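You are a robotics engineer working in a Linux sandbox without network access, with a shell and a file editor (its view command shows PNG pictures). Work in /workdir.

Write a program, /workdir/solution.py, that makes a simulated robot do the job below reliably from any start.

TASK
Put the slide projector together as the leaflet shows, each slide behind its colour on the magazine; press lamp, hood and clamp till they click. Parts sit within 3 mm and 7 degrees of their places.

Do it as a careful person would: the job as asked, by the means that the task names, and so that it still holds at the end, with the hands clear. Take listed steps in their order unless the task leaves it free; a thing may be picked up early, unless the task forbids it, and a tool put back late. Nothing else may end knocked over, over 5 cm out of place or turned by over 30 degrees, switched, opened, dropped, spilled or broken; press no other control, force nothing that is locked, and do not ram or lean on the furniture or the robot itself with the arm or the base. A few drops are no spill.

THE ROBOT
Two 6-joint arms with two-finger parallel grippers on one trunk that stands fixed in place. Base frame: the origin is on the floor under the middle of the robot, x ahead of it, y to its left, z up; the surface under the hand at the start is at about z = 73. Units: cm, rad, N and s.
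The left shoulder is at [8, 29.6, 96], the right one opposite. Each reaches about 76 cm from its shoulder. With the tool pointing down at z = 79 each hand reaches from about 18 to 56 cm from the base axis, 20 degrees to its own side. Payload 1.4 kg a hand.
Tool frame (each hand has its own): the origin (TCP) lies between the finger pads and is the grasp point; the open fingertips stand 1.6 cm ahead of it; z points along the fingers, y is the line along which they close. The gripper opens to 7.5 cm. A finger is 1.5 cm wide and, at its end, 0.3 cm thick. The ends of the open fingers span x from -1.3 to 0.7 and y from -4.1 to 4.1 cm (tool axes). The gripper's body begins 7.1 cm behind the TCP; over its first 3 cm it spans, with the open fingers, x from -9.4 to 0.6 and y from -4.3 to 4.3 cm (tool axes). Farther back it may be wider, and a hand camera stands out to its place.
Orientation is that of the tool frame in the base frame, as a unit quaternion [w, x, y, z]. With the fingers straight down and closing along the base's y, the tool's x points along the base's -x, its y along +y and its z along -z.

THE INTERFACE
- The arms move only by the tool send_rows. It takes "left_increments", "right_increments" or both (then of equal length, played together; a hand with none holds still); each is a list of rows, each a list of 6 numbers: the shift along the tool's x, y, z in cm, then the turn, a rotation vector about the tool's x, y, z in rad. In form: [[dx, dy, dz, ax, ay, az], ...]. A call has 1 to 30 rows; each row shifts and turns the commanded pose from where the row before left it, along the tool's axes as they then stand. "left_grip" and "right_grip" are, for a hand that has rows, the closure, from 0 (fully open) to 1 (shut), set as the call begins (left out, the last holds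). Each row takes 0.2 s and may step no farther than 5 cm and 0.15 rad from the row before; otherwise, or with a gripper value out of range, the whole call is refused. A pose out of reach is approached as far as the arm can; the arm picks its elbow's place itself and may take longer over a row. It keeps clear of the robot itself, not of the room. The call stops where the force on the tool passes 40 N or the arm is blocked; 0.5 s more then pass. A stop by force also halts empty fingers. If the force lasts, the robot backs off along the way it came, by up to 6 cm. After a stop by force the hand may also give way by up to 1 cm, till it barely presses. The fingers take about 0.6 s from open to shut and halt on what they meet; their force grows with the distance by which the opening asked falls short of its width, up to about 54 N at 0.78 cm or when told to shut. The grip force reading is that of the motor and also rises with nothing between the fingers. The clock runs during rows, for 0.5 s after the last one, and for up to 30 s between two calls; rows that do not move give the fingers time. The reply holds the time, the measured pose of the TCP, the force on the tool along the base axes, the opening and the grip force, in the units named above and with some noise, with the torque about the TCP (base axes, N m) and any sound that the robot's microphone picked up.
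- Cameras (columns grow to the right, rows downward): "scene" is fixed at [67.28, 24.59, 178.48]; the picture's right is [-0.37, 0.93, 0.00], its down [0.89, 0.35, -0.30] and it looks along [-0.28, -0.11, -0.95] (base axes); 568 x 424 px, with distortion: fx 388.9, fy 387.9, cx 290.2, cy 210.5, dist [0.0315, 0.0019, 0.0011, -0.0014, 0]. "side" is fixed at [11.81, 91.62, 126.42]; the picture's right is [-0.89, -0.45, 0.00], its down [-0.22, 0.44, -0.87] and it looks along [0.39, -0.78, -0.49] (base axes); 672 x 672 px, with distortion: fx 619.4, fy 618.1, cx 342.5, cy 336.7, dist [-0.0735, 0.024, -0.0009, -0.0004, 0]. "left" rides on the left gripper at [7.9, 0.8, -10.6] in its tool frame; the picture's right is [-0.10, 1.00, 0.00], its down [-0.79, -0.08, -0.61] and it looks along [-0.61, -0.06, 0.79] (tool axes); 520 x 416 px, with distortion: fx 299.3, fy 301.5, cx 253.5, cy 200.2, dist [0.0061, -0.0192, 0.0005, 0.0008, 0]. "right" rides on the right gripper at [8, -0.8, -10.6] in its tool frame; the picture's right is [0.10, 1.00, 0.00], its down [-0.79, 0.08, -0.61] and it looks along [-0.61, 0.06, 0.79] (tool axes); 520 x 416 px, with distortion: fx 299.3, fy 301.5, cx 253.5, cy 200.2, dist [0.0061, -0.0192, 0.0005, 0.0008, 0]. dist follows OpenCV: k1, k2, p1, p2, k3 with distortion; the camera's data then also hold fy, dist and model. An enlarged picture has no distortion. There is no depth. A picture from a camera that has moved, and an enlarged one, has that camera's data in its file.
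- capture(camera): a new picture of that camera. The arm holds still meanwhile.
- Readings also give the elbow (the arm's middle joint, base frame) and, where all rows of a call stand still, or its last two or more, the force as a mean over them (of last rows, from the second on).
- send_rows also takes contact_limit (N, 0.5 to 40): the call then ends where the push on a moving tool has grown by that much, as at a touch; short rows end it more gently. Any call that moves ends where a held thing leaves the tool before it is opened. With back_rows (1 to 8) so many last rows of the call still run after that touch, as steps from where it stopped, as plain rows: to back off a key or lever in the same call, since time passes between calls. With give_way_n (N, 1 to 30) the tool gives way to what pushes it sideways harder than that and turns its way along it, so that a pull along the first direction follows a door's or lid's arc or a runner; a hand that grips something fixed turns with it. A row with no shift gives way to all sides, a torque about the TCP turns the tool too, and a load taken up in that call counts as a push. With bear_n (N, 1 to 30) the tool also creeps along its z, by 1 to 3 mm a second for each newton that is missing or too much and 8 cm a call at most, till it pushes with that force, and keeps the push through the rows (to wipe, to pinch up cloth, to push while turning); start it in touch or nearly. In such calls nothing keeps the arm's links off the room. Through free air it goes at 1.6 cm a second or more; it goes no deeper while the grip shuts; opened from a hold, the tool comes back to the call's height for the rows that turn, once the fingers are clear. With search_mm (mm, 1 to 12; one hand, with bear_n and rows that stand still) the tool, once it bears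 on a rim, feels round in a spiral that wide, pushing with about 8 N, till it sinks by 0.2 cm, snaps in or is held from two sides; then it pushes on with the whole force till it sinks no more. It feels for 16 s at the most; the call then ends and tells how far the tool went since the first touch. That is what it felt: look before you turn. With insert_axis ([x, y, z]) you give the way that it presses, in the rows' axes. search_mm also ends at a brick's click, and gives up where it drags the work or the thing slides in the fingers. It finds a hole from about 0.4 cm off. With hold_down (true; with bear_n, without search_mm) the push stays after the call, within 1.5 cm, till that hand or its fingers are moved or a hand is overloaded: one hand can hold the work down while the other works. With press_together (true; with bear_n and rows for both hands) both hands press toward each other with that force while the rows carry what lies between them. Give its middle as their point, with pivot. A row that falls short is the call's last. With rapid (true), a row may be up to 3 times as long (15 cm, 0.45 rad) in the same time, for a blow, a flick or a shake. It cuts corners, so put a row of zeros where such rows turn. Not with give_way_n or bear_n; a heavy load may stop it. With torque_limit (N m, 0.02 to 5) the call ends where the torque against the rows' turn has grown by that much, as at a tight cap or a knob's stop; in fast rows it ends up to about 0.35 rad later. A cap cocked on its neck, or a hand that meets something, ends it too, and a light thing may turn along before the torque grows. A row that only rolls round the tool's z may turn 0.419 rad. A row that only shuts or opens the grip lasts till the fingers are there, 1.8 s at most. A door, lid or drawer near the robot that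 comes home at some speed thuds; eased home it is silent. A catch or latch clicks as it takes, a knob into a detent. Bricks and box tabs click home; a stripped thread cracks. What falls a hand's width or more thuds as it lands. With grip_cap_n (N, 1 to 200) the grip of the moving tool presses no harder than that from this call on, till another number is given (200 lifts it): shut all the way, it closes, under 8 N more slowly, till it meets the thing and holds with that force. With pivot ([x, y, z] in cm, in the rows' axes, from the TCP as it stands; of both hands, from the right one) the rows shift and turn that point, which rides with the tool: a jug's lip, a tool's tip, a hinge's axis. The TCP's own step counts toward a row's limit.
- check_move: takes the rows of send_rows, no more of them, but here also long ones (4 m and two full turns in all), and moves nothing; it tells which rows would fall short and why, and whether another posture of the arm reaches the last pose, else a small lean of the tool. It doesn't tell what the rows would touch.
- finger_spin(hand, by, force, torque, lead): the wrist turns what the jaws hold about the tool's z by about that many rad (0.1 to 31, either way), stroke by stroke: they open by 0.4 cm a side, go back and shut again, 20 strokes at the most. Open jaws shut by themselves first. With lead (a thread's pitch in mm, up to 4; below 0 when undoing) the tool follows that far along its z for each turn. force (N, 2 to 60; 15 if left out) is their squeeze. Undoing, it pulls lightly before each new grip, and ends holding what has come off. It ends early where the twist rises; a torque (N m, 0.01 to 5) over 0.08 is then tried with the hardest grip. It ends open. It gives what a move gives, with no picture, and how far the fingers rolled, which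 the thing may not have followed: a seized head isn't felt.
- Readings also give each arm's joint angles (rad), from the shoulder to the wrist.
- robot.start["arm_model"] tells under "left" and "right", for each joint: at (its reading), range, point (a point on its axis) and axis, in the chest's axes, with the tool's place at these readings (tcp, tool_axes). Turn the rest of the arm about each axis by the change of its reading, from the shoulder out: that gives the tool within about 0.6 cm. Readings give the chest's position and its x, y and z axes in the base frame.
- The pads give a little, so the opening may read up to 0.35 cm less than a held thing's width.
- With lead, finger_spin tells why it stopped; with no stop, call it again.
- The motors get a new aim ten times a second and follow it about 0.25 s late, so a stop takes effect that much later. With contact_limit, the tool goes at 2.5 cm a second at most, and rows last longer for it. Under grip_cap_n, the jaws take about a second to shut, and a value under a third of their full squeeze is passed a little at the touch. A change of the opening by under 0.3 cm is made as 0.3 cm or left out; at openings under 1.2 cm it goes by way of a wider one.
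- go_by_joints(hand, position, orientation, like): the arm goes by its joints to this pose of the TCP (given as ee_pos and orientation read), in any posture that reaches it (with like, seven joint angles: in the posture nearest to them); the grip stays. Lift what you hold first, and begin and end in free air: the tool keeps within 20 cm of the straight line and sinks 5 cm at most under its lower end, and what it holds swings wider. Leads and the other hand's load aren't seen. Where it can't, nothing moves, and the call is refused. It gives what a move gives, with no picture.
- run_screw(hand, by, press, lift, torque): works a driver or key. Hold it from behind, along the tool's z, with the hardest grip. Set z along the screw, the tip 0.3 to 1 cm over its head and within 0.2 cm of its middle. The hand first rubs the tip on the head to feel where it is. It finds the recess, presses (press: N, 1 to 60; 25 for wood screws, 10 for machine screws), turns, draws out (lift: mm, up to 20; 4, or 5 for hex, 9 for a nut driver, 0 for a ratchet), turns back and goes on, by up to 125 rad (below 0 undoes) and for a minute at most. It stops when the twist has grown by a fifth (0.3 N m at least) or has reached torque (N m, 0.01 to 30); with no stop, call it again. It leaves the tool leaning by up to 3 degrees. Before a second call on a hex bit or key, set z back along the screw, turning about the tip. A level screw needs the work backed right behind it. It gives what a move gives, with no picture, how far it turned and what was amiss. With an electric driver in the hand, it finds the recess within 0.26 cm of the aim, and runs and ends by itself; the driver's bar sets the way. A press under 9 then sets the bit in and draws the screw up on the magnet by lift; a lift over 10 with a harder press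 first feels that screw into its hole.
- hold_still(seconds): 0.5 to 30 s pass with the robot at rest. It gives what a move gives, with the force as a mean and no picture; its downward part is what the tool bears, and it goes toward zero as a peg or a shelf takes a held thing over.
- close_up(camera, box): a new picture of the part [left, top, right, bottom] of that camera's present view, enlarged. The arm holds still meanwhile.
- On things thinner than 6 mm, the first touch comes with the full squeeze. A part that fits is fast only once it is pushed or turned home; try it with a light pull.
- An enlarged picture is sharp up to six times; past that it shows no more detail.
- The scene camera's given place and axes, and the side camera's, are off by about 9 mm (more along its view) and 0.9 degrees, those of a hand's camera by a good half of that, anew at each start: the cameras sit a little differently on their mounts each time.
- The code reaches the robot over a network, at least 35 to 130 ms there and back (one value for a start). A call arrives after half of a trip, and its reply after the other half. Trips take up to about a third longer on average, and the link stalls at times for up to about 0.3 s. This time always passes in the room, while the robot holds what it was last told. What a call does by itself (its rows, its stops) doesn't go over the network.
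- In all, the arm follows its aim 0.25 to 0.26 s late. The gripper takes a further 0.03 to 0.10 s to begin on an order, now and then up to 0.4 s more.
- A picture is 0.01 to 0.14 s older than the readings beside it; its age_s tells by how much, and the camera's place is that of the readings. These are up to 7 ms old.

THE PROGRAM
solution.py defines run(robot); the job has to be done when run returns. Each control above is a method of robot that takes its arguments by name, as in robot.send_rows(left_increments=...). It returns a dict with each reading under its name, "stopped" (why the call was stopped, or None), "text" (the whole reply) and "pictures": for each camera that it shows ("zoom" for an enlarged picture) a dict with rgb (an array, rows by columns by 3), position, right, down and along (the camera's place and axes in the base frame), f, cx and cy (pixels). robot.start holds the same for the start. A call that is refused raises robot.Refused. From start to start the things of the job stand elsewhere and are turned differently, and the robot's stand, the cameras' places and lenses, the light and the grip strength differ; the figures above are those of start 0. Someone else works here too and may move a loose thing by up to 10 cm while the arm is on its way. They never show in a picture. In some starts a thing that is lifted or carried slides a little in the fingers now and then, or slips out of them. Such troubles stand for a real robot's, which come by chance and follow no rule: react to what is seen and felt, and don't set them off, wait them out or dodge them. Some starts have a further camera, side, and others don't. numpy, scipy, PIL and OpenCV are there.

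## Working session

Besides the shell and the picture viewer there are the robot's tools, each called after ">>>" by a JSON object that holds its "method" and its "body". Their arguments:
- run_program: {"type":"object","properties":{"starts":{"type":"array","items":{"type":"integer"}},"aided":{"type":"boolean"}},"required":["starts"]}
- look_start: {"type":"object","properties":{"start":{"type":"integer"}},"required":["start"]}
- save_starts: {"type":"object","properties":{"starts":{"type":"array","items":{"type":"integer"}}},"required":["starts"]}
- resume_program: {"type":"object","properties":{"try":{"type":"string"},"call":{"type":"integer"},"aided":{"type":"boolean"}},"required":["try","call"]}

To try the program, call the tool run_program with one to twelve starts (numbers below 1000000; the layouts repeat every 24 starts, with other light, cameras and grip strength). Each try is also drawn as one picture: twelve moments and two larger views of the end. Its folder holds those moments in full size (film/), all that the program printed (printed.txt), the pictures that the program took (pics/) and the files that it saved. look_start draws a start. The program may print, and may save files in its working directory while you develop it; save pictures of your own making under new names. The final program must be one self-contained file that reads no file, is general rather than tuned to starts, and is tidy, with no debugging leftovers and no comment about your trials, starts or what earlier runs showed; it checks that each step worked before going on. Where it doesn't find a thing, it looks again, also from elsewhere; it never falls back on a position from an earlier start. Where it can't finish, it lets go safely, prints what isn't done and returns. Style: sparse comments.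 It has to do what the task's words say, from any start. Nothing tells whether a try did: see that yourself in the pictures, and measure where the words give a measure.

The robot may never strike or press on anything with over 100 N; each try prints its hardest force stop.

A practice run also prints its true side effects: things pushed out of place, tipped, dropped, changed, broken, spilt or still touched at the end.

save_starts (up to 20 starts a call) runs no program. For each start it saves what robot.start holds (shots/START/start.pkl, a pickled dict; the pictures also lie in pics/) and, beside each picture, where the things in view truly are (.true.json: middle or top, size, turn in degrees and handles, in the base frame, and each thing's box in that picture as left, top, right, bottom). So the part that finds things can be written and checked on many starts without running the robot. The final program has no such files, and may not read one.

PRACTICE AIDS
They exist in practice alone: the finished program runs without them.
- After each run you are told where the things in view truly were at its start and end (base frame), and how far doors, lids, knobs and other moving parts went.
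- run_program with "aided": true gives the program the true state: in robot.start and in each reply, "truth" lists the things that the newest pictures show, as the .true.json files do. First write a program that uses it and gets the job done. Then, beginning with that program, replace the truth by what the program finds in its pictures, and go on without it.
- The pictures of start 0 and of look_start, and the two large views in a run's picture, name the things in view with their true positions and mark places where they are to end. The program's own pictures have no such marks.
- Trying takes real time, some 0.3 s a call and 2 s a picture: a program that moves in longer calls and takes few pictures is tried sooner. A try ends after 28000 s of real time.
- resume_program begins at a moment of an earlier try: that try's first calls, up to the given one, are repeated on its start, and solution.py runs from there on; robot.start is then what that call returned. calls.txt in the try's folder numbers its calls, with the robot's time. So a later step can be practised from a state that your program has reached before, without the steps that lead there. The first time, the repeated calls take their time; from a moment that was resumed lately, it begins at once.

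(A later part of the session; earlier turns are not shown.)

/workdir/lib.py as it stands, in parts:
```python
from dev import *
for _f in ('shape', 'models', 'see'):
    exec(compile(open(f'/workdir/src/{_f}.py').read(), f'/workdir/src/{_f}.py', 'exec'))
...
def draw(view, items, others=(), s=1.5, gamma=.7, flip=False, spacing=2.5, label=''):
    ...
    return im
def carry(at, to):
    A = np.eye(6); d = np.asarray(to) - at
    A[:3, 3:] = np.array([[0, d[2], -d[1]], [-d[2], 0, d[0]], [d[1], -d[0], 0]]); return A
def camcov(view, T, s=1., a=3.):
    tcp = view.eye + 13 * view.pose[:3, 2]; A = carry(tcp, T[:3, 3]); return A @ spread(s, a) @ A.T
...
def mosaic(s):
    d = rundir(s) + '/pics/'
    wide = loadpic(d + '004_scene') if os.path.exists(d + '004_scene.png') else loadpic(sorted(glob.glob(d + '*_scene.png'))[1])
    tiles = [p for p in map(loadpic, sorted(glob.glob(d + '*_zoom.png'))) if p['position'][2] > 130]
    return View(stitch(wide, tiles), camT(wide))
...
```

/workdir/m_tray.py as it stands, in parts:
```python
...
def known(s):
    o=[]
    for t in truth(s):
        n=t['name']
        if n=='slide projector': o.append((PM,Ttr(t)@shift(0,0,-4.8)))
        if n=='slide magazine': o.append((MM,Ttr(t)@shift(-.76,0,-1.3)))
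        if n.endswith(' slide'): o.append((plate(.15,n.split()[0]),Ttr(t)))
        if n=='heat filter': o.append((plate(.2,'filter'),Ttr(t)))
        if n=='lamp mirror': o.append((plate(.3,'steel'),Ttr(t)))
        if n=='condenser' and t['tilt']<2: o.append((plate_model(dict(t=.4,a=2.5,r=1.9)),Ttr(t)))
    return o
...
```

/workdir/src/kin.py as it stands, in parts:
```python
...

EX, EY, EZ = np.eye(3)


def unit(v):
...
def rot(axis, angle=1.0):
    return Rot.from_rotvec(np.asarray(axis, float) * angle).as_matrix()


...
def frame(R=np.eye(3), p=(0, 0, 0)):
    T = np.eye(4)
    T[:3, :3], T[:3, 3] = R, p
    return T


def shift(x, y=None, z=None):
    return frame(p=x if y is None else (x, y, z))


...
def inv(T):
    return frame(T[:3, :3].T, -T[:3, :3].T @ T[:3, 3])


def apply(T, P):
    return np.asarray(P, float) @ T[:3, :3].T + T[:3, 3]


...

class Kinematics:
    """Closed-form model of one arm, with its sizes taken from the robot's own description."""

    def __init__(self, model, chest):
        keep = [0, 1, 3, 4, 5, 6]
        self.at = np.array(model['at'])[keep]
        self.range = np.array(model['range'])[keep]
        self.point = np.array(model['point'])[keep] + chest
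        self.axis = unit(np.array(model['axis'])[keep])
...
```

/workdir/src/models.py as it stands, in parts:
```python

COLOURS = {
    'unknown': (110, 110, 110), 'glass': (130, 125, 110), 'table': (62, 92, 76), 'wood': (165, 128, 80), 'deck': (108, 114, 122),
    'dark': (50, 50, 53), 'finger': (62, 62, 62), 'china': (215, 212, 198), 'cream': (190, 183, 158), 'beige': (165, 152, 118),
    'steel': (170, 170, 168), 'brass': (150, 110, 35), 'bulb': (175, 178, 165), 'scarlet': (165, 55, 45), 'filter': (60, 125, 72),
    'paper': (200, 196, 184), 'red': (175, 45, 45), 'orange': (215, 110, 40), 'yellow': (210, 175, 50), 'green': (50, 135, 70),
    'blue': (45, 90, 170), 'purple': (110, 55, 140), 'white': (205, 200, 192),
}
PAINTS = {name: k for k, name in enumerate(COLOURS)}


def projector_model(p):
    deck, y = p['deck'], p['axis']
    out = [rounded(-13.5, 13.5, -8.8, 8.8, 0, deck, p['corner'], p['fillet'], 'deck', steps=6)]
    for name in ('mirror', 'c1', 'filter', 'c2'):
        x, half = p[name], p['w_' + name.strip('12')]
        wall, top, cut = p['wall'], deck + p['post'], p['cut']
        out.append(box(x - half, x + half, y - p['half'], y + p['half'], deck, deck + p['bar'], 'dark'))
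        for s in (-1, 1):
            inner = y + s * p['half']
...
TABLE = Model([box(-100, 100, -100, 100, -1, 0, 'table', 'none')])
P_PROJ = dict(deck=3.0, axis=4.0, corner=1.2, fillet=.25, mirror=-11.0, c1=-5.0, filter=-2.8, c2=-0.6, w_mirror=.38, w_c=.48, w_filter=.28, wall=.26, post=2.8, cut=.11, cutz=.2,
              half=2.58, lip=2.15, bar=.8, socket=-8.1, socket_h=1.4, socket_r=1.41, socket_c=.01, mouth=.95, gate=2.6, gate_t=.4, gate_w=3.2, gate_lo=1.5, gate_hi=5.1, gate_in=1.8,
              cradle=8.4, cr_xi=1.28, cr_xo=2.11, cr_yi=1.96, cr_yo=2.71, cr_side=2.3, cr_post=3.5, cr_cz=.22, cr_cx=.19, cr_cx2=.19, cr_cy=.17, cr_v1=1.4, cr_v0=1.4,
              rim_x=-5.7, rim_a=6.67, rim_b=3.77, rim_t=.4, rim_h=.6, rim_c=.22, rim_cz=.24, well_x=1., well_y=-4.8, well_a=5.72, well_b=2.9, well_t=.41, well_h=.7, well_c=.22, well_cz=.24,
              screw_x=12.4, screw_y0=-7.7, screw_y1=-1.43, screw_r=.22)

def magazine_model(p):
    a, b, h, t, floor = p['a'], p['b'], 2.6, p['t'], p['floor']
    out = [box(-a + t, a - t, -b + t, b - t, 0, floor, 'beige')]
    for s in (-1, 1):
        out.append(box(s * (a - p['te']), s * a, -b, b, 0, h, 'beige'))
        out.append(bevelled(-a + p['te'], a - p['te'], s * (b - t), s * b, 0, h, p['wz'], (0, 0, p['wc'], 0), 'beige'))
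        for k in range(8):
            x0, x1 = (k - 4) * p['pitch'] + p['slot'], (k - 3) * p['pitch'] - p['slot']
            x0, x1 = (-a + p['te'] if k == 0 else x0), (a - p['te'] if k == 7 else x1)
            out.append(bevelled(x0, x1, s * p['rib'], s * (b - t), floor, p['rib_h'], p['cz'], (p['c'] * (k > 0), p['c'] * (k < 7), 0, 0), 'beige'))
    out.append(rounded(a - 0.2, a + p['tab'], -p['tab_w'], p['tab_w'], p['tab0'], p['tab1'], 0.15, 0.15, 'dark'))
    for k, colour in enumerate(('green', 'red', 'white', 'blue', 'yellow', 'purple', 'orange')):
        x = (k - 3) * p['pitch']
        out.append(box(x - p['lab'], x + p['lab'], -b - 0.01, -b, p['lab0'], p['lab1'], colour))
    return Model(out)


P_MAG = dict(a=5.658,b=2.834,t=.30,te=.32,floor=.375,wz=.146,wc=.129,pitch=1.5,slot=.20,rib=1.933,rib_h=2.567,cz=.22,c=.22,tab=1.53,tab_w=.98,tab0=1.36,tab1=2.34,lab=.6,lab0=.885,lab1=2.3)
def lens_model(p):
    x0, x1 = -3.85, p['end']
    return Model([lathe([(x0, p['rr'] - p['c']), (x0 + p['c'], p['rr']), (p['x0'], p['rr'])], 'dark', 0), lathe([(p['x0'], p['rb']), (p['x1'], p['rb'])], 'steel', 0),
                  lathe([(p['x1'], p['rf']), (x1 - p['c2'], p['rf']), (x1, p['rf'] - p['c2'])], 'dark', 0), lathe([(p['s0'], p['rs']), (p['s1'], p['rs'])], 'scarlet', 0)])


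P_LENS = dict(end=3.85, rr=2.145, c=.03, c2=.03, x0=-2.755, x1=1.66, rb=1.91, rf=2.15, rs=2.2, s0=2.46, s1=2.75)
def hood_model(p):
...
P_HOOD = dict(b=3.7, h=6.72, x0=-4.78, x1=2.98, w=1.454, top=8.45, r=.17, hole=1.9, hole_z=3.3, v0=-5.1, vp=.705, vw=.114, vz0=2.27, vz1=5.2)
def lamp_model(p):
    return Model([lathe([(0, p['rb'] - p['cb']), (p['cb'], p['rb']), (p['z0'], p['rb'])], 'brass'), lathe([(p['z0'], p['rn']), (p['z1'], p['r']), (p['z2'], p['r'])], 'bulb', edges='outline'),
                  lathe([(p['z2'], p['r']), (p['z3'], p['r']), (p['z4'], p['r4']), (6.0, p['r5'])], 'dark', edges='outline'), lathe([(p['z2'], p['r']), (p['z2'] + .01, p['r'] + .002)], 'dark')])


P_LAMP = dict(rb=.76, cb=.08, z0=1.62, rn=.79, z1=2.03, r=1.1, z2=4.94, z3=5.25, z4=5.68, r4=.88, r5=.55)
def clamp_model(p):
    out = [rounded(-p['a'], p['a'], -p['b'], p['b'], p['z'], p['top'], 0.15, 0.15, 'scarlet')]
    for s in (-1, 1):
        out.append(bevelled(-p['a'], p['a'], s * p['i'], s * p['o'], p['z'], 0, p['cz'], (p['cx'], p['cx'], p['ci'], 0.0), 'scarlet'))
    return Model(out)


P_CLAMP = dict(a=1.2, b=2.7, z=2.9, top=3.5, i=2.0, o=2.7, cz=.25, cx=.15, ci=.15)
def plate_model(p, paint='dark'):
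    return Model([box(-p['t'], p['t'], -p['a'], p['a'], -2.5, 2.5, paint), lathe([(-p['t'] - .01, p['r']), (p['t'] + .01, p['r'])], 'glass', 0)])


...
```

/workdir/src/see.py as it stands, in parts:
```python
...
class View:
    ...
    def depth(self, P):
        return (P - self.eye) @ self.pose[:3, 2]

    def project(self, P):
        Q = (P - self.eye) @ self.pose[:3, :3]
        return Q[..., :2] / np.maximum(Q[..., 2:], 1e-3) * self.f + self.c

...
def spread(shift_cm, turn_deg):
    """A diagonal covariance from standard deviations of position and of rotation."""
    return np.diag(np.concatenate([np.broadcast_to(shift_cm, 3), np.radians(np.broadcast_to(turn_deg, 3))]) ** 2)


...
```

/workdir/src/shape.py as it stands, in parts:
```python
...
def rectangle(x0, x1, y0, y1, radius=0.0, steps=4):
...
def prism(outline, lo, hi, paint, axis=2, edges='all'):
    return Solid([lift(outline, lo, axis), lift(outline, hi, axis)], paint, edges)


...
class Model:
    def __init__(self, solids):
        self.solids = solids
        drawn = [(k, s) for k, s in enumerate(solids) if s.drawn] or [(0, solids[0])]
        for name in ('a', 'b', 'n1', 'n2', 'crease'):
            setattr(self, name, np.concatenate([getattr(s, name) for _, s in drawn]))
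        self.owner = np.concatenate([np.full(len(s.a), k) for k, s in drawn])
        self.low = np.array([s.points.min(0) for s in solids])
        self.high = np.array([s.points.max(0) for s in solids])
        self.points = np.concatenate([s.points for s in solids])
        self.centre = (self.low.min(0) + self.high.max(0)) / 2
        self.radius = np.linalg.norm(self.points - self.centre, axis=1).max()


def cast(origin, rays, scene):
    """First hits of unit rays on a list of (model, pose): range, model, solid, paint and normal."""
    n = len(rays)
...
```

```bash
cd /workdir && python - <<'E'
import numpy as np
d={'table':(0,0,0),'wood':(.37,.38,-.2),'deck':(.3,.16,.14),'dark':(-.33,.2,.12),'finger':(-.2,.22,.1),'china':(.83,.22,.05),'cream':(.65,.23,.0),'beige':(.42,.305,-.11),'steel':(.58,.21,.08),'brass':(.2,.42,-.61),'bulb':(.61,.22,.05),'scarlet':(.15,.84,.05),'filter':(.17,-.2,-.2),'paper':(.9,.23,.04),
'red':(.13,.93,-.01),'orange':(.36,.67,-.39),'yellow':(.49,.35,-.66),'green':(.13,-.17,-.25),'blue':(.15,-.04,.5),'purple':(.19,.49,.58),'white':(.8,.22,.06)}
out={}
for k,(L,a,b) in d.items():
    g=L-(a+b)/3; out[k]=tuple(int(round(x)) for x in np.exp([g+a,g,g+b])*np.array([72,88,76])-10)
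print(out)
s=open('src/models.py').read()
i=s.index('COLOURS = {'); j=s.index('PAINTS =')
s=s[:i]+"COLOURS = "+repr({'unknown':(100,100,100),'glass':(100,100,100),**out})+"\n"+s[j:]
s+='''

def leaflet_model(p):
    return Model([prism(np.array([[0, 0], [2 * p['d'], 0], [p['d'], p['h']]]), -p['w'], p['w'], 'paper', 1)])


P_LEAF = dict(d=14.5, h=27., w=20.)
'''
open('src/models.py','w').write(s)
E
cat > src/find.py <<'E'


def shades(rgb):
    """Lightness and two hue coordinates of colours."""
    x = np.log(np.asarray(rgb, np.float32) + 10)
    return np.stack([x.mean(-1), x[..., 0] - x[..., 1], x[..., 2] - x[..., 1]], -1)


SHADES = shades(list(COLOURS.values()))


def likeness(seen, paint):
    """How well colours (as shades) agree with a paint, from 0 to 1, allowing for shadow."""
    name, d = list(COLOURS)[paint], seen - SHADES[paint]
    hue = SHADES[paint, 1:]
    fade = np.clip(-(d[..., 1:] @ hue) / (hue @ hue), -0.1, 0.3 if name in VIVID else 0.15)
    width = 0.06 if name in VIVID else 0.035 if name in ('steel', 'dark', 'bulb') else 0.025
    light = np.where(d[..., 0] > 0, d[..., 0] / (0.25 if name == 'dark' else 0.45), d[..., 0] / (0.45 if name in PALE else 0.7))
    return np.exp(-0.5 * (((d[..., 1:] + fade[..., None] * hue) ** 2).sum(-1) / width ** 2 + light ** 4))


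VIVID = ('brass', 'scarlet', 'filter', 'red', 'orange', 'yellow', 'green', 'blue', 'purple')
PALE = ('china', 'cream', 'bulb', 'paper', 'white')


class Survey:
    """Finds things in a view by their colours, with the table's green as the measure of the light."""

    def __init__(self, view):
        self.view = view
        seen = shades(cv2.GaussianBlur(view.rgb.astype(np.float32), (0, 0), 0.7))
        few, table = seen[::5, ::5].reshape(-1, 3), SHADES[PAINTS['table']]
        green = few[(few[:, 1] < 0.5 * table[1]) & (few[:, 2] - few[:, 1] < 0.3)]
        self.seen = seen + table - (np.median(green, 0) if len(green) > 200 else table)
        self.cache = {}
        self.ground = np.maximum(self.match(PAINTS['table']), self.match(PAINTS['wood']))
        self.taken = np.zeros(seen.shape[:2], np.uint8)
        count, labels, stats, _ = cv2.connectedComponentsWithStats(cv2.morphologyEx(np.uint8(self.match(PAINTS['table']) > 0.4), cv2.MORPH_OPEN, np.ones((7, 7))))
        large = 1 + np.flatnonzero(stats[1:, cv2.CC_STAT_AREA] > 0.1 * stats[1:, cv2.CC_STAT_AREA].max(initial=0))
        self.outline = cv2.convexHull(cv2.findNonZero(np.uint8(np.isin(labels, large))))[:, 0] if count > 1 else np.zeros((1, 2), np.int32)
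        self.table = cv2.fillConvexPoly(np.zeros_like(self.taken), self.outline, 1)

    def match(self, paint):
        if paint not in self.cache:
            self.cache[paint] = likeness(self.seen, paint)
        return self.cache[paint]

    def evidence(self, paint):
        """For each pixel, from -1 to 1: how much it speaks for this paint against the bare table or a tray."""
        if ('for', paint) not in self.cache:
            m = self.match(paint)
            ground = self.match(PAINTS['table']) if paint == PAINTS['wood'] else self.ground
            self.cache['for', paint] = m * (1 - ground) - (1 - m) * (0.3 + 0.7 * ground) * (0.5 if paint == PAINTS['steel'] else 1)
        return self.cache['for', paint]

    def take(self, model, T, margin=3):
        for solid in model.solids:
            hull = cv2.convexHull(self.view.project(apply(T, solid.points)).astype(np.int32))
            cv2.fillConvexPoly(self.taken, hull, 1)
            cv2.polylines(self.taken, [hull], True, 1, margin)

    def on_level(self, uv, z):
        rays = self.view.rays(np.asarray(uv, float))
        return self.view.eye + rays * (z - self.view.eye[2]) / np.minimum(rays[..., 2:], -1e-3)

    def agreement(self, model, T, others=()):
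        """Mean evidence over what the view shows of a model, and that area in square cm."""
        view, uv = self.view, self.view.project(apply(T, model.points))
        lo, hi = np.clip(uv.min(0), 0, view.size - 1).astype(int), np.clip(uv.max(0), 0, view.size - 1).astype(int)
        step = 1 + int(np.sqrt((hi - lo).prod()) / 70)
        uv = np.mgrid[lo[0]:hi[0] + 1:step, lo[1]:hi[1] + 1:step].reshape(2, -1).T
        _, which, _, paint, _ = view.cast(uv, [(model, T), *others])
        own = (which == 0) & (paint > PAINTS['glass'])
        total = sum(self.evidence(k)[uv[own & (paint == k), 1], uv[own & (paint == k), 0]].sum() for k in np.unique(paint[own]))
        return total / max(own.sum(), 10), own.sum() * (step * view.depth(T[:3, 3]) / view.f) ** 2

    def sites(self, model, radius, count, allowed):
        """Places where the model's paints gather, on a picture shrunk to some pixels per radius."""
        k = min(1.0, 10 / radius)
        shrink = lambda image: cv2.resize(np.float32(image), None, fx=k, fy=k, interpolation=cv2.INTER_AREA)
        free, heat = 1 - shrink(self.taken), 0
        for paint, share in model.shares.items():
            near = cv2.GaussianBlur(shrink(np.maximum(self.evidence(paint), 0)) * free, (0, 0), 0.45 * radius * k)
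            heat = heat + np.sqrt(share * np.maximum(near, 0))
        heat = heat * (shrink(self.table) > 0)
        rows, columns = np.nonzero((heat == cv2.dilate(heat, np.ones((7, 7)))) & (heat > 0.12))
        uv = (np.column_stack([columns, rows])[np.argsort(-heat[rows, columns])] + 0.5) / k
        return [p for p in uv if allowed(self.on_level(p, TOP))][:count]

    def find(self, model, rests, level, scene, allowed=lambda P: True, count=4):
        """Fits of the likeliest places of a model that rests in one of the given ways, the best first."""
        view = self.view
        radius = model.radius * view.f / np.linalg.norm(self.on_level(self.outline.mean(0), TOP) - view.eye)
        k = min(1.0, 24 / radius)
        maps = {paint: cv2.resize(np.where(self.taken, np.float32(-0.3), self.evidence(paint)), None, fx=k, fy=k, interpolation=cv2.INTER_AREA) for paint in model.shares}
        tries = []
        for site in self.sites(model, radius, count, allowed):
            base = level(self.on_level(site, TOP + 1))
            half = int(k * model.radius * view.f / view.depth(self.on_level(site, base + 2)) * 1.1) + 1
            reach, middle = int(0.8 * half), np.rint((site + 0.5) * k - 0.5)
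            grid = (np.stack(np.meshgrid(*[np.arange(-half, half + 1)] * 2), -1) + middle + 0.5) / k - 0.5
            corner = np.float32(np.column_stack([np.eye(2), half + reach - middle]))
            crops = {paint: cv2.warpAffine(image, corner, (2 * (half + reach) + 1,) * 2, flags=cv2.INTER_NEAREST) for paint, image in maps.items()}
            for R in rests:
                height = base - ((model.points - model.centre) @ R[2]).min()
                place = lambda uv: frame(R, self.on_level(uv, height) - R @ model.centre)
                paints = view.cast(grid.reshape(-1, 2), [(model, place(grid[half, half]))])[3].reshape(grid.shape[:2])
                score = sum(cv2.matchTemplate(crops[paint], np.float32(paints == paint), cv2.TM_CCORR) for paint in crops)
                _, top, _, at = cv2.minMaxLoc(score)
                tries.append((top, place(grid[half, half] + (np.array(at) - reach) / k)))
        chosen = []
        for top, T in sorted(tries, key=lambda t: -t[0]):
            like = [np.abs(apply(T, model.points[::7]) - apply(other, model.points[::7])).max() < 0.45 * model.radius for other in chosen]
            if top > 0 and len(chosen) < 3 + count and not any(like):
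                chosen.append(T)
        found = []
        for T in chosen:
            lever = carry(apply(T, model.centre), T[:3, 3])
            tilt = 7 if model.radius < 10 else 0.7
            result = fit(view, model, T, lever @ spread([0.2 + 0.04 * model.radius] * 2 + [0.5], [tilt, tilt, 7]) @ lever.T, scene, spacing=2.5)
            result.colour, area = self.agreement(model, result.pose, scene)
            result.merit = (result.merit + result.colour) * (area + 1) ** 0.25
            found.append(result)
        return sorted(found, key=lambda f: -f.merit)


def all_ways(rests, step=12):
    """Each way of resting (a rotation and the turn that repeats it, in degrees) at every heading."""
    return [rot(EZ, np.radians(a)) @ R for R, period in rests for a in np.arange(0, period, step)]
E
python - <<'E'
s=open('/workdir/src/shape.py').read()
s=s.replace("""        self.radius = np.linalg.norm(self.points - self.centre, axis=1).max()
""","""        self.radius = np.linalg.norm(self.points - self.centre, axis=1).max()
        size = self.high - self.low
        area = np.bincount([PAINTS[s.paint] for s in solids], (size * np.roll(size, 1, 1)).sum(1))
        self.shares = {k: a / area.sum() for k, a in enumerate(area) if a and k > PAINTS['glass']}
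""")
open('/workdir/src/shape.py','w').write(s)
s=open('/workdir/src/kin.py').read()
s=s.replace("class Kinematics:",'''def carry(start, end):
    """Matrix that restates a small motion (shift, turn) about the point start as one about the point end."""
    A = np.eye(6)
    A[:3, 3:] = np.cross(np.eye(3), np.subtract(end, start)).T
    return A


class Kinematics:''').replace("EX, EY, EZ = np.eye(3)\n","EX, EY, EZ = np.eye(3)\nTOP = 73.0\n")
open('/workdir/src/kin.py','w').write(s)
s=open('/workdir/lib.py').read()
i=s.index('def carry'); j=s.index('def camcov'); s=s[:i]+s[j:]
s=s.replace("('shape', 'models', 'see')","('shape', 'models', 'see', 'find')")
open('/workdir/lib.py','w').write(s)
E
cat > t2.py <<'E'
from lib import *
import time
I=np.eye(3); rY=lambda d:rot(EY,np.radians(d))
board=Model([prism(rectangle(-10.74,10.74,-15,15,1,6),0,.8,'wood')])
K=[('projector',projector_model(P_PROJ),[(I,360)],2,1),('leaflet',leaflet_model(P_LEAF),[(I,360)],1,1),('tray',board,[(I,180)],2,2),('hood',hood_model(P_HOOD),[(I,360)],3,1),('magazine',magazine_model(P_MAG),[(I,360)],3,1),
   ('lens',lens_model(P_LENS),[(I,360),(rY(25),360),(rY(-25),360),(rY(90),1),(rY(-90),1)],3,1),('clamp',clamp_model(P_CLAMP),[(rY(90),360),(I,180),(rY(180),180)],3,1),
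   ('lamp',lamp_model(P_LAMP),[(rY(90),360),(I,1)],3,1),('condenser',plate_model(dict(t=.39,a=2.5,r=1.9)),[(I,180),(rY(90),90),(rY(45),360)],4,2)]
res={}
for s in map(int,sys.argv[1:]):
    t=time.time(); v=mosaic(s); S=Survey(v); scene=[(TABLE,shift(50,0,73))]; line=''; out=[]
    for name,M,rests,count,n in K:
        for i in range(n):
            def level(P): return 73+.8*any(m is board and (np.abs(apply(inv(T),P)[:2])<[10.7,15]).all() for m,T in scene)
            f=S.find(M,all_ways(rests),level,scene if name!='tray' else scene[:1],count=count,allowed=lambda P:15<P[0]<95 and abs(P[1])<75)
            if not f: line+=f' {name}:none'; continue
            b=f[0]; out.append((name,b.pose)); scene.append((M,b.pose)); line+=f' {name[:4]} {b.support:.2f}/{b.colour:.2f}'
            if name!='tray': S.take(M,b.pose)
            elif i==0: keep=S.taken.copy(); S.take(M,b.pose)
            else: S.taken=keep
    print(s,line,round(time.time()-t,1)); res[s]=out
    im=draw(v,scene[1:],scene[:1],s=1,gamma=.85,spacing=2); uv=v.project(np.array([T[:3,3] for n,T in out if n!='leaflet'])); lo=np.maximum(uv.min(0)-130,0).astype(int); hi=(uv.max(0)+130).astype(int)
    cv2.imwrite(f'v/det{s}.png',im[lo[1]:hi[1],lo[0]:hi[0]])
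    pickle.dump(out,open(f'v/det{s}.pkl','wb'))
E
export OMP_NUM_THREADS=1 OPENBLAS_NUM_THREADS=1; (python t2.py 0 1 2 3 4 5 6 7 8 9 10 11 > v/o1.txt 2>&1 & python t2.py 12 13 14 15 16 17 18 19 20 21 22 23 > v/o2.txt 2>&1; wait); cat v/o1.txt v/o2.txt
```

```text
{'table': (62, 78, 66), 'wood': (134, 110, 75), 'deck': (93, 97, 97), 'dark': (47, 47, 45), 'finger': (56, 55, 52), 'china': (178, 174, 157), 'cream': (151, 146, 125), 'beige': (129, 116, 87), 'steel': (134, 133, 123), 'brass': (133, 105, 44), 'bulb': (141, 138, 124), 'scarlet': (134, 66, 59), 'filter': (70, 109, 74), 'paper': (194, 188, 168), 'red': (143, 64, 53), 'orange': (174, 105, 57), 'yellow': (175, 149, 61), 'green': (70, 105, 68), 'blue': (59, 78, 115), 'purple': (89, 64, 105), 'white': (172, 168, 154)}
0  proj 0.47/0.63 leaf 0.73/0.19 tray 0.80/0.51 tray 0.74/0.43 hood 0.76/0.71 maga 0.64/0.48 lens 0.02/0.37 clam 0.62/0.20 lamp 0.69/0.70 cond 0.37/0.43 cond 0.69/0.18 9.3
1  proj 0.43/0.69 leaf 0.61/0.33 tray 0.70/0.65 tray 0.69/0.49 hood 0.81/0.62 maga 0.64/0.36 lens 0.55/0.47 clam 0.54/0.10 lamp 0.57/0.44 cond 0.32/0.46 cond 0.66/0.11 9.7
2  proj 0.46/0.73 leaf 0.74/0.18 tray 0.74/0.68 tray 0.83/0.45 hood 0.74/0.68 maga 0.65/0.67 lens 0.71/0.36 clam 0.46/0.38 lamp 0.61/0.73 cond 0.29/0.62 cond 0.39/0.55 7.6
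3  proj 0.50/0.73 leaf 0.72/0.22 tray 0.67/0.55 tray 0.33/0.32 hood 0.75/0.69 maga 0.63/0.58 lens 0.52/0.42 clam 0.56/0.33 lamp 0.09/0.49 cond 0.70/0.10 cond 0.61/0.10 9.3
4  proj 0.51/0.70 leaf 0.74/0.15 tray 0.68/0.58 tray 0.75/0.39 hood 0.75/0.52 maga 0.61/0.31 lens 0.33/0.33 clam 0.41/-0.12 lamp 0.23/0.47 cond 0.69/0.11 condenser:none 9.6
5  proj 0.49/0.76 leaf 0.67/0.08 tray 0.68/0.67 tray 0.79/0.49 hood 0.73/0.75 maga 0.64/0.57 lens 0.32/0.31 clam 0.43/0.29 lamp 0.19/0.39 cond 0.47/0.53 condenser:none 10.3
6  proj 0.51/0.61 leaf 0.04/-0.01 tray 0.69/0.66 tray 0.72/0.39 hood 0.75/0.61 maga 0.64/0.39 lens 0.28/0.30 clam 0.56/0.09 lamp 0.27/0.38 cond 0.35/0.47 condenser:none 9.3
7  proj 0.50/0.66 leaf 0.13/-0.01 tray 0.75/0.67 tray 0.71/0.39 hood 0.74/0.73 maga 0.61/0.47 lens 0.27/0.30 clam 0.50/0.16 lamp 0.16/0.43 cond 0.61/0.26 cond 0.67/0.16 9.2
8  proj 0.44/0.72 leaf 0.69/0.35 tray 0.73/0.71 tray 0.70/0.47 hood 0.70/0.72 maga 0.63/0.44 lens 0.12/0.40 clam 0.47/0.08 lamp 0.57/0.65 cond 0.73/0.17 cond 0.57/0.25 9.6
9  proj 0.41/0.74 leaflet:none tray 0.72/0.68 tray 0.68/0.42 hood 0.75/0.70 maga 0.62/0.47 lens 0.18/0.34 clam 0.48/0.19 lamp 0.27/0.41 cond 0.55/0.37 cond 0.71/0.20 8.3
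10  proj 0.52/0.72 leaf 0.67/0.15 tray 0.72/0.57 tray 0.76/0.49 hood 0.79/0.68 maga 0.68/0.53 lens 0.64/0.56 clam 0.53/0.18 lamp 0.22/0.40 cond 0.28/0.65 cond 0.43/0.59 7.8
11  proj 0.40/0.56 leaf 0.40/0.15 tray 0.00/0.54 tray 0.46/0.17 hood 0.75/0.66 maga 0.62/0.50 lens 0.46/0.40 clam 0.37/0.35 lamp 0.18/0.40 cond 0.31/0.65 cond 0.28/0.54 7.2
12  proj 0.50/0.73 leaf 0.49/0.26 tray 0.76/0.49 tray 0.79/0.43 hood 0.73/0.76 maga 0.64/0.58 lens 0.66/0.55 clam 0.52/0.46 lamp 0.18/0.41 cond 0.77/0.21 cond 0.00/0.22 8.2
13  proj 0.44/0.68 leaf 0.30/0.15 tray 0.38/0.30 tray 0.10/0.47 hood 0.72/0.71 maga 0.65/0.60 lens 0.48/0.51 clam 0.45/-0.16 lamp 0.19/0.43 cond 0.26/0.54 cond 0.11/0.68 11.1
14  proj 0.42/0.56 leaf 0.34/0.17 tray 0.45/0.26 tray 0.37/0.23 hood 0.77/0.74 maga 0.62/0.49 lens 0.28/0.50 clam 0.41/0.25 lamp 0.26/0.41 cond 0.36/0.62 cond 0.28/0.51 10.1
15  proj 0.48/0.62 leaf 0.52/0.04 tray 0.80/0.51 tray 0.61/0.57 hood 0.79/0.56 maga 0.66/0.65 lens 0.53/0.70 clam 0.55/0.63 lamp 0.51/0.52 cond 0.21/0.38 cond 0.20/0.36 9.8
16  proj 0.48/0.69 leaf 0.36/0.12 tray 0.86/0.48 tray 0.60/0.58 hood 0.75/0.79 maga 0.64/0.57 lens 0.72/0.40 clam 0.49/0.43 lamp 0.17/0.40 cond 0.22/0.45 cond 0.54/0.44 10.1
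17  proj 0.51/0.66 leaf 0.74/0.27 tray 0.73/0.74 tray 0.35/0.26 hood 0.75/0.67 maga 0.64/0.51 lens 0.28/0.36 clam 0.49/0.34 lamp 0.26/0.36 cond 0.85/0.52 cond 0.79/0.14 8.9
18  proj 0.52/0.68 leaflet:none tray 0.31/0.40 tray 0.00/0.47 hood 0.84/0.69 maga 0.65/0.49 lens 0.63/0.39 clam 0.48/0.09 lamp 0.22/0.40 cond 0.32/0.45 condenser:none 8.5
19  proj 0.43/0.71 leaf 0.62/0.16 tray 0.75/0.73 tray 0.69/0.43 hood 0.74/0.68 maga 0.64/0.40 lens 0.12/0.36 clam 0.62/0.11 lamp 0.64/0.71 cond 0.64/0.23 cond 0.58/0.10 8.3
20  proj 0.43/0.67 leaf 0.36/0.07 tray 0.82/0.48 tray 0.66/0.47 hood 0.78/0.72 maga 0.66/0.62 lens 0.25/0.34 clam 0.39/0.39 lamp 0.22/0.43 cond 0.13/0.74 cond 0.29/0.50 10.0
21  proj 0.44/0.72 leaf 0.34/0.08 tray 0.75/0.66 tray 0.71/0.42 hood 0.77/0.73 maga 0.59/0.46 lens 0.24/0.37 clam 0.40/0.27 lamp 0.28/0.39 cond 0.63/0.25 cond 0.64/0.23 7.4
22  proj 0.54/0.73 leaf 0.65/0.12 tray 0.85/0.56 tray 0.63/0.57 hood 0.73/0.75 maga 0.65/0.59 lens 0.55/0.56 clam 0.56/0.45 lamp 0.20/0.45 cond 0.53/0.49 cond 0.52/0.50 8.7
23  proj 0.45/0.70 leaf 0.64/0.06 tray 0.83/0.49 tray 0.61/0.47 hood 0.73/0.72 maga 0.64/0.74 lens 0.70/0.39 clam 0.47/0.45 lamp 0.07/0.52 cond 0.09/0.61 cond 0.13/0.43 7.2
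```

```bash
cd /workdir && ls -la . src && wc -l src/*.py *.py
```

```text
.:
total 172
drwxr-xr-x  8 agent agent  4096 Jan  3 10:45 .
drwxr-xr-x 22 root  root   4096 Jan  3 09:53 ..
-rw-r--r--  1 agent agent  1999 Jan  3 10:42 ba.py
-rw-r--r--  1 agent agent 11719 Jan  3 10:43 cams.pkl
-rw-r--r--  1 agent agent  1951 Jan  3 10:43 col.py
-rw-r--r--  1 agent agent  1975 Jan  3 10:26 dev.py
-rw-r--r--  1 agent agent  1134 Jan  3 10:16 e1.py
-rw-r--r--  1 agent agent  1836 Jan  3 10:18 e2.py
-rw-r--r--  1 agent agent  2809 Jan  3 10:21 e3.py
-rw-r--r--  1 agent agent  1734 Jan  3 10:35 e4.py
-rw-r--r--  1 agent agent  1216 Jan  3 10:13 exp_head.py
-rw-r--r--  1 agent agent  1679 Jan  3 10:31 fk1.py
-rw-r--r--  1 agent agent  2714 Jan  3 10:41 fk2.py
-rw-r--r--  1 agent agent 32252 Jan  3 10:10 layout.txt
-rw-r--r--  1 agent agent  1564 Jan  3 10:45 lib.py
-rw-r--r--  1 agent agent  1688 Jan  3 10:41 m_parts.py
-rw-r--r--  1 agent agent  1016 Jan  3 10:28 m_proj.py
-rw-r--r--  1 agent agent  2889 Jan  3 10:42 m_tray.py
-rw-r--r--  1 agent agent   786 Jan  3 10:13 mont.py
-rw-r--r--  1 agent agent  4914 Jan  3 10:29 parts1.pkl
drwxr-xr-x  2 agent agent  4096 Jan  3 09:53 pics
-rw-r--r--  1 agent agent  4078 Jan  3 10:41 proj1.pkl
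drwxr-xr-x 32 agent agent  4096 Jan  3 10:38 runs
drwxr-xr-x 42 agent agent  4096 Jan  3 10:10 shots
-rw-r--r--  1 agent agent  9033 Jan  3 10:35 solution.py
drwxr-xr-x  2 agent agent  4096 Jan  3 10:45 src
drwxr-xr-x  3 agent agent  4096 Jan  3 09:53 start0
-rw-r--r--  1 agent agent   648 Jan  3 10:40 t1.py
-rw-r--r--  1 agent agent  1821 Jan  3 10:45 t2.py
drwxr-xr-x  2 agent agent  4096 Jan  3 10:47 v

src:
total 64
drwxr-xr-x 2 agent agent  4096 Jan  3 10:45 .
drwxr-xr-x 8 agent agent  4096 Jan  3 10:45 ..
-rw-r--r-- 1 agent agent  3433 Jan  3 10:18 exp_base.py
-rw-r--r-- 1 agent agent  7868 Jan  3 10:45 find.py
-rw-r--r-- 1 agent agent  4106 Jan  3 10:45 kin.py
-rw-r--r-- 1 agent agent  9473 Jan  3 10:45 models.py
-rw-r--r-- 1 agent agent 13032 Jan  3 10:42 see.py
-rw-r--r-- 1 agent agent  5940 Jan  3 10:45 shape.py
   74 src/exp_base.py
  129 src/find.py
  114 src/kin.py
  148 src/models.py
  248 src/see.py
  115 src/shape.py
   33 ba.py
   27 col.py
   36 dev.py
   24 e1.py
   28 e2.py
   46 e3.py
   29 e4.py
   30 exp_head.py
   33 fk1.py
   39 fk2.py
   24 lib.py
   24 m_parts.py
   18 m_proj.py
   48 m_tray.py
   17 mont.py
  209 solution.py
   11 t1.py
   23 t2.py
 1527 total
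```

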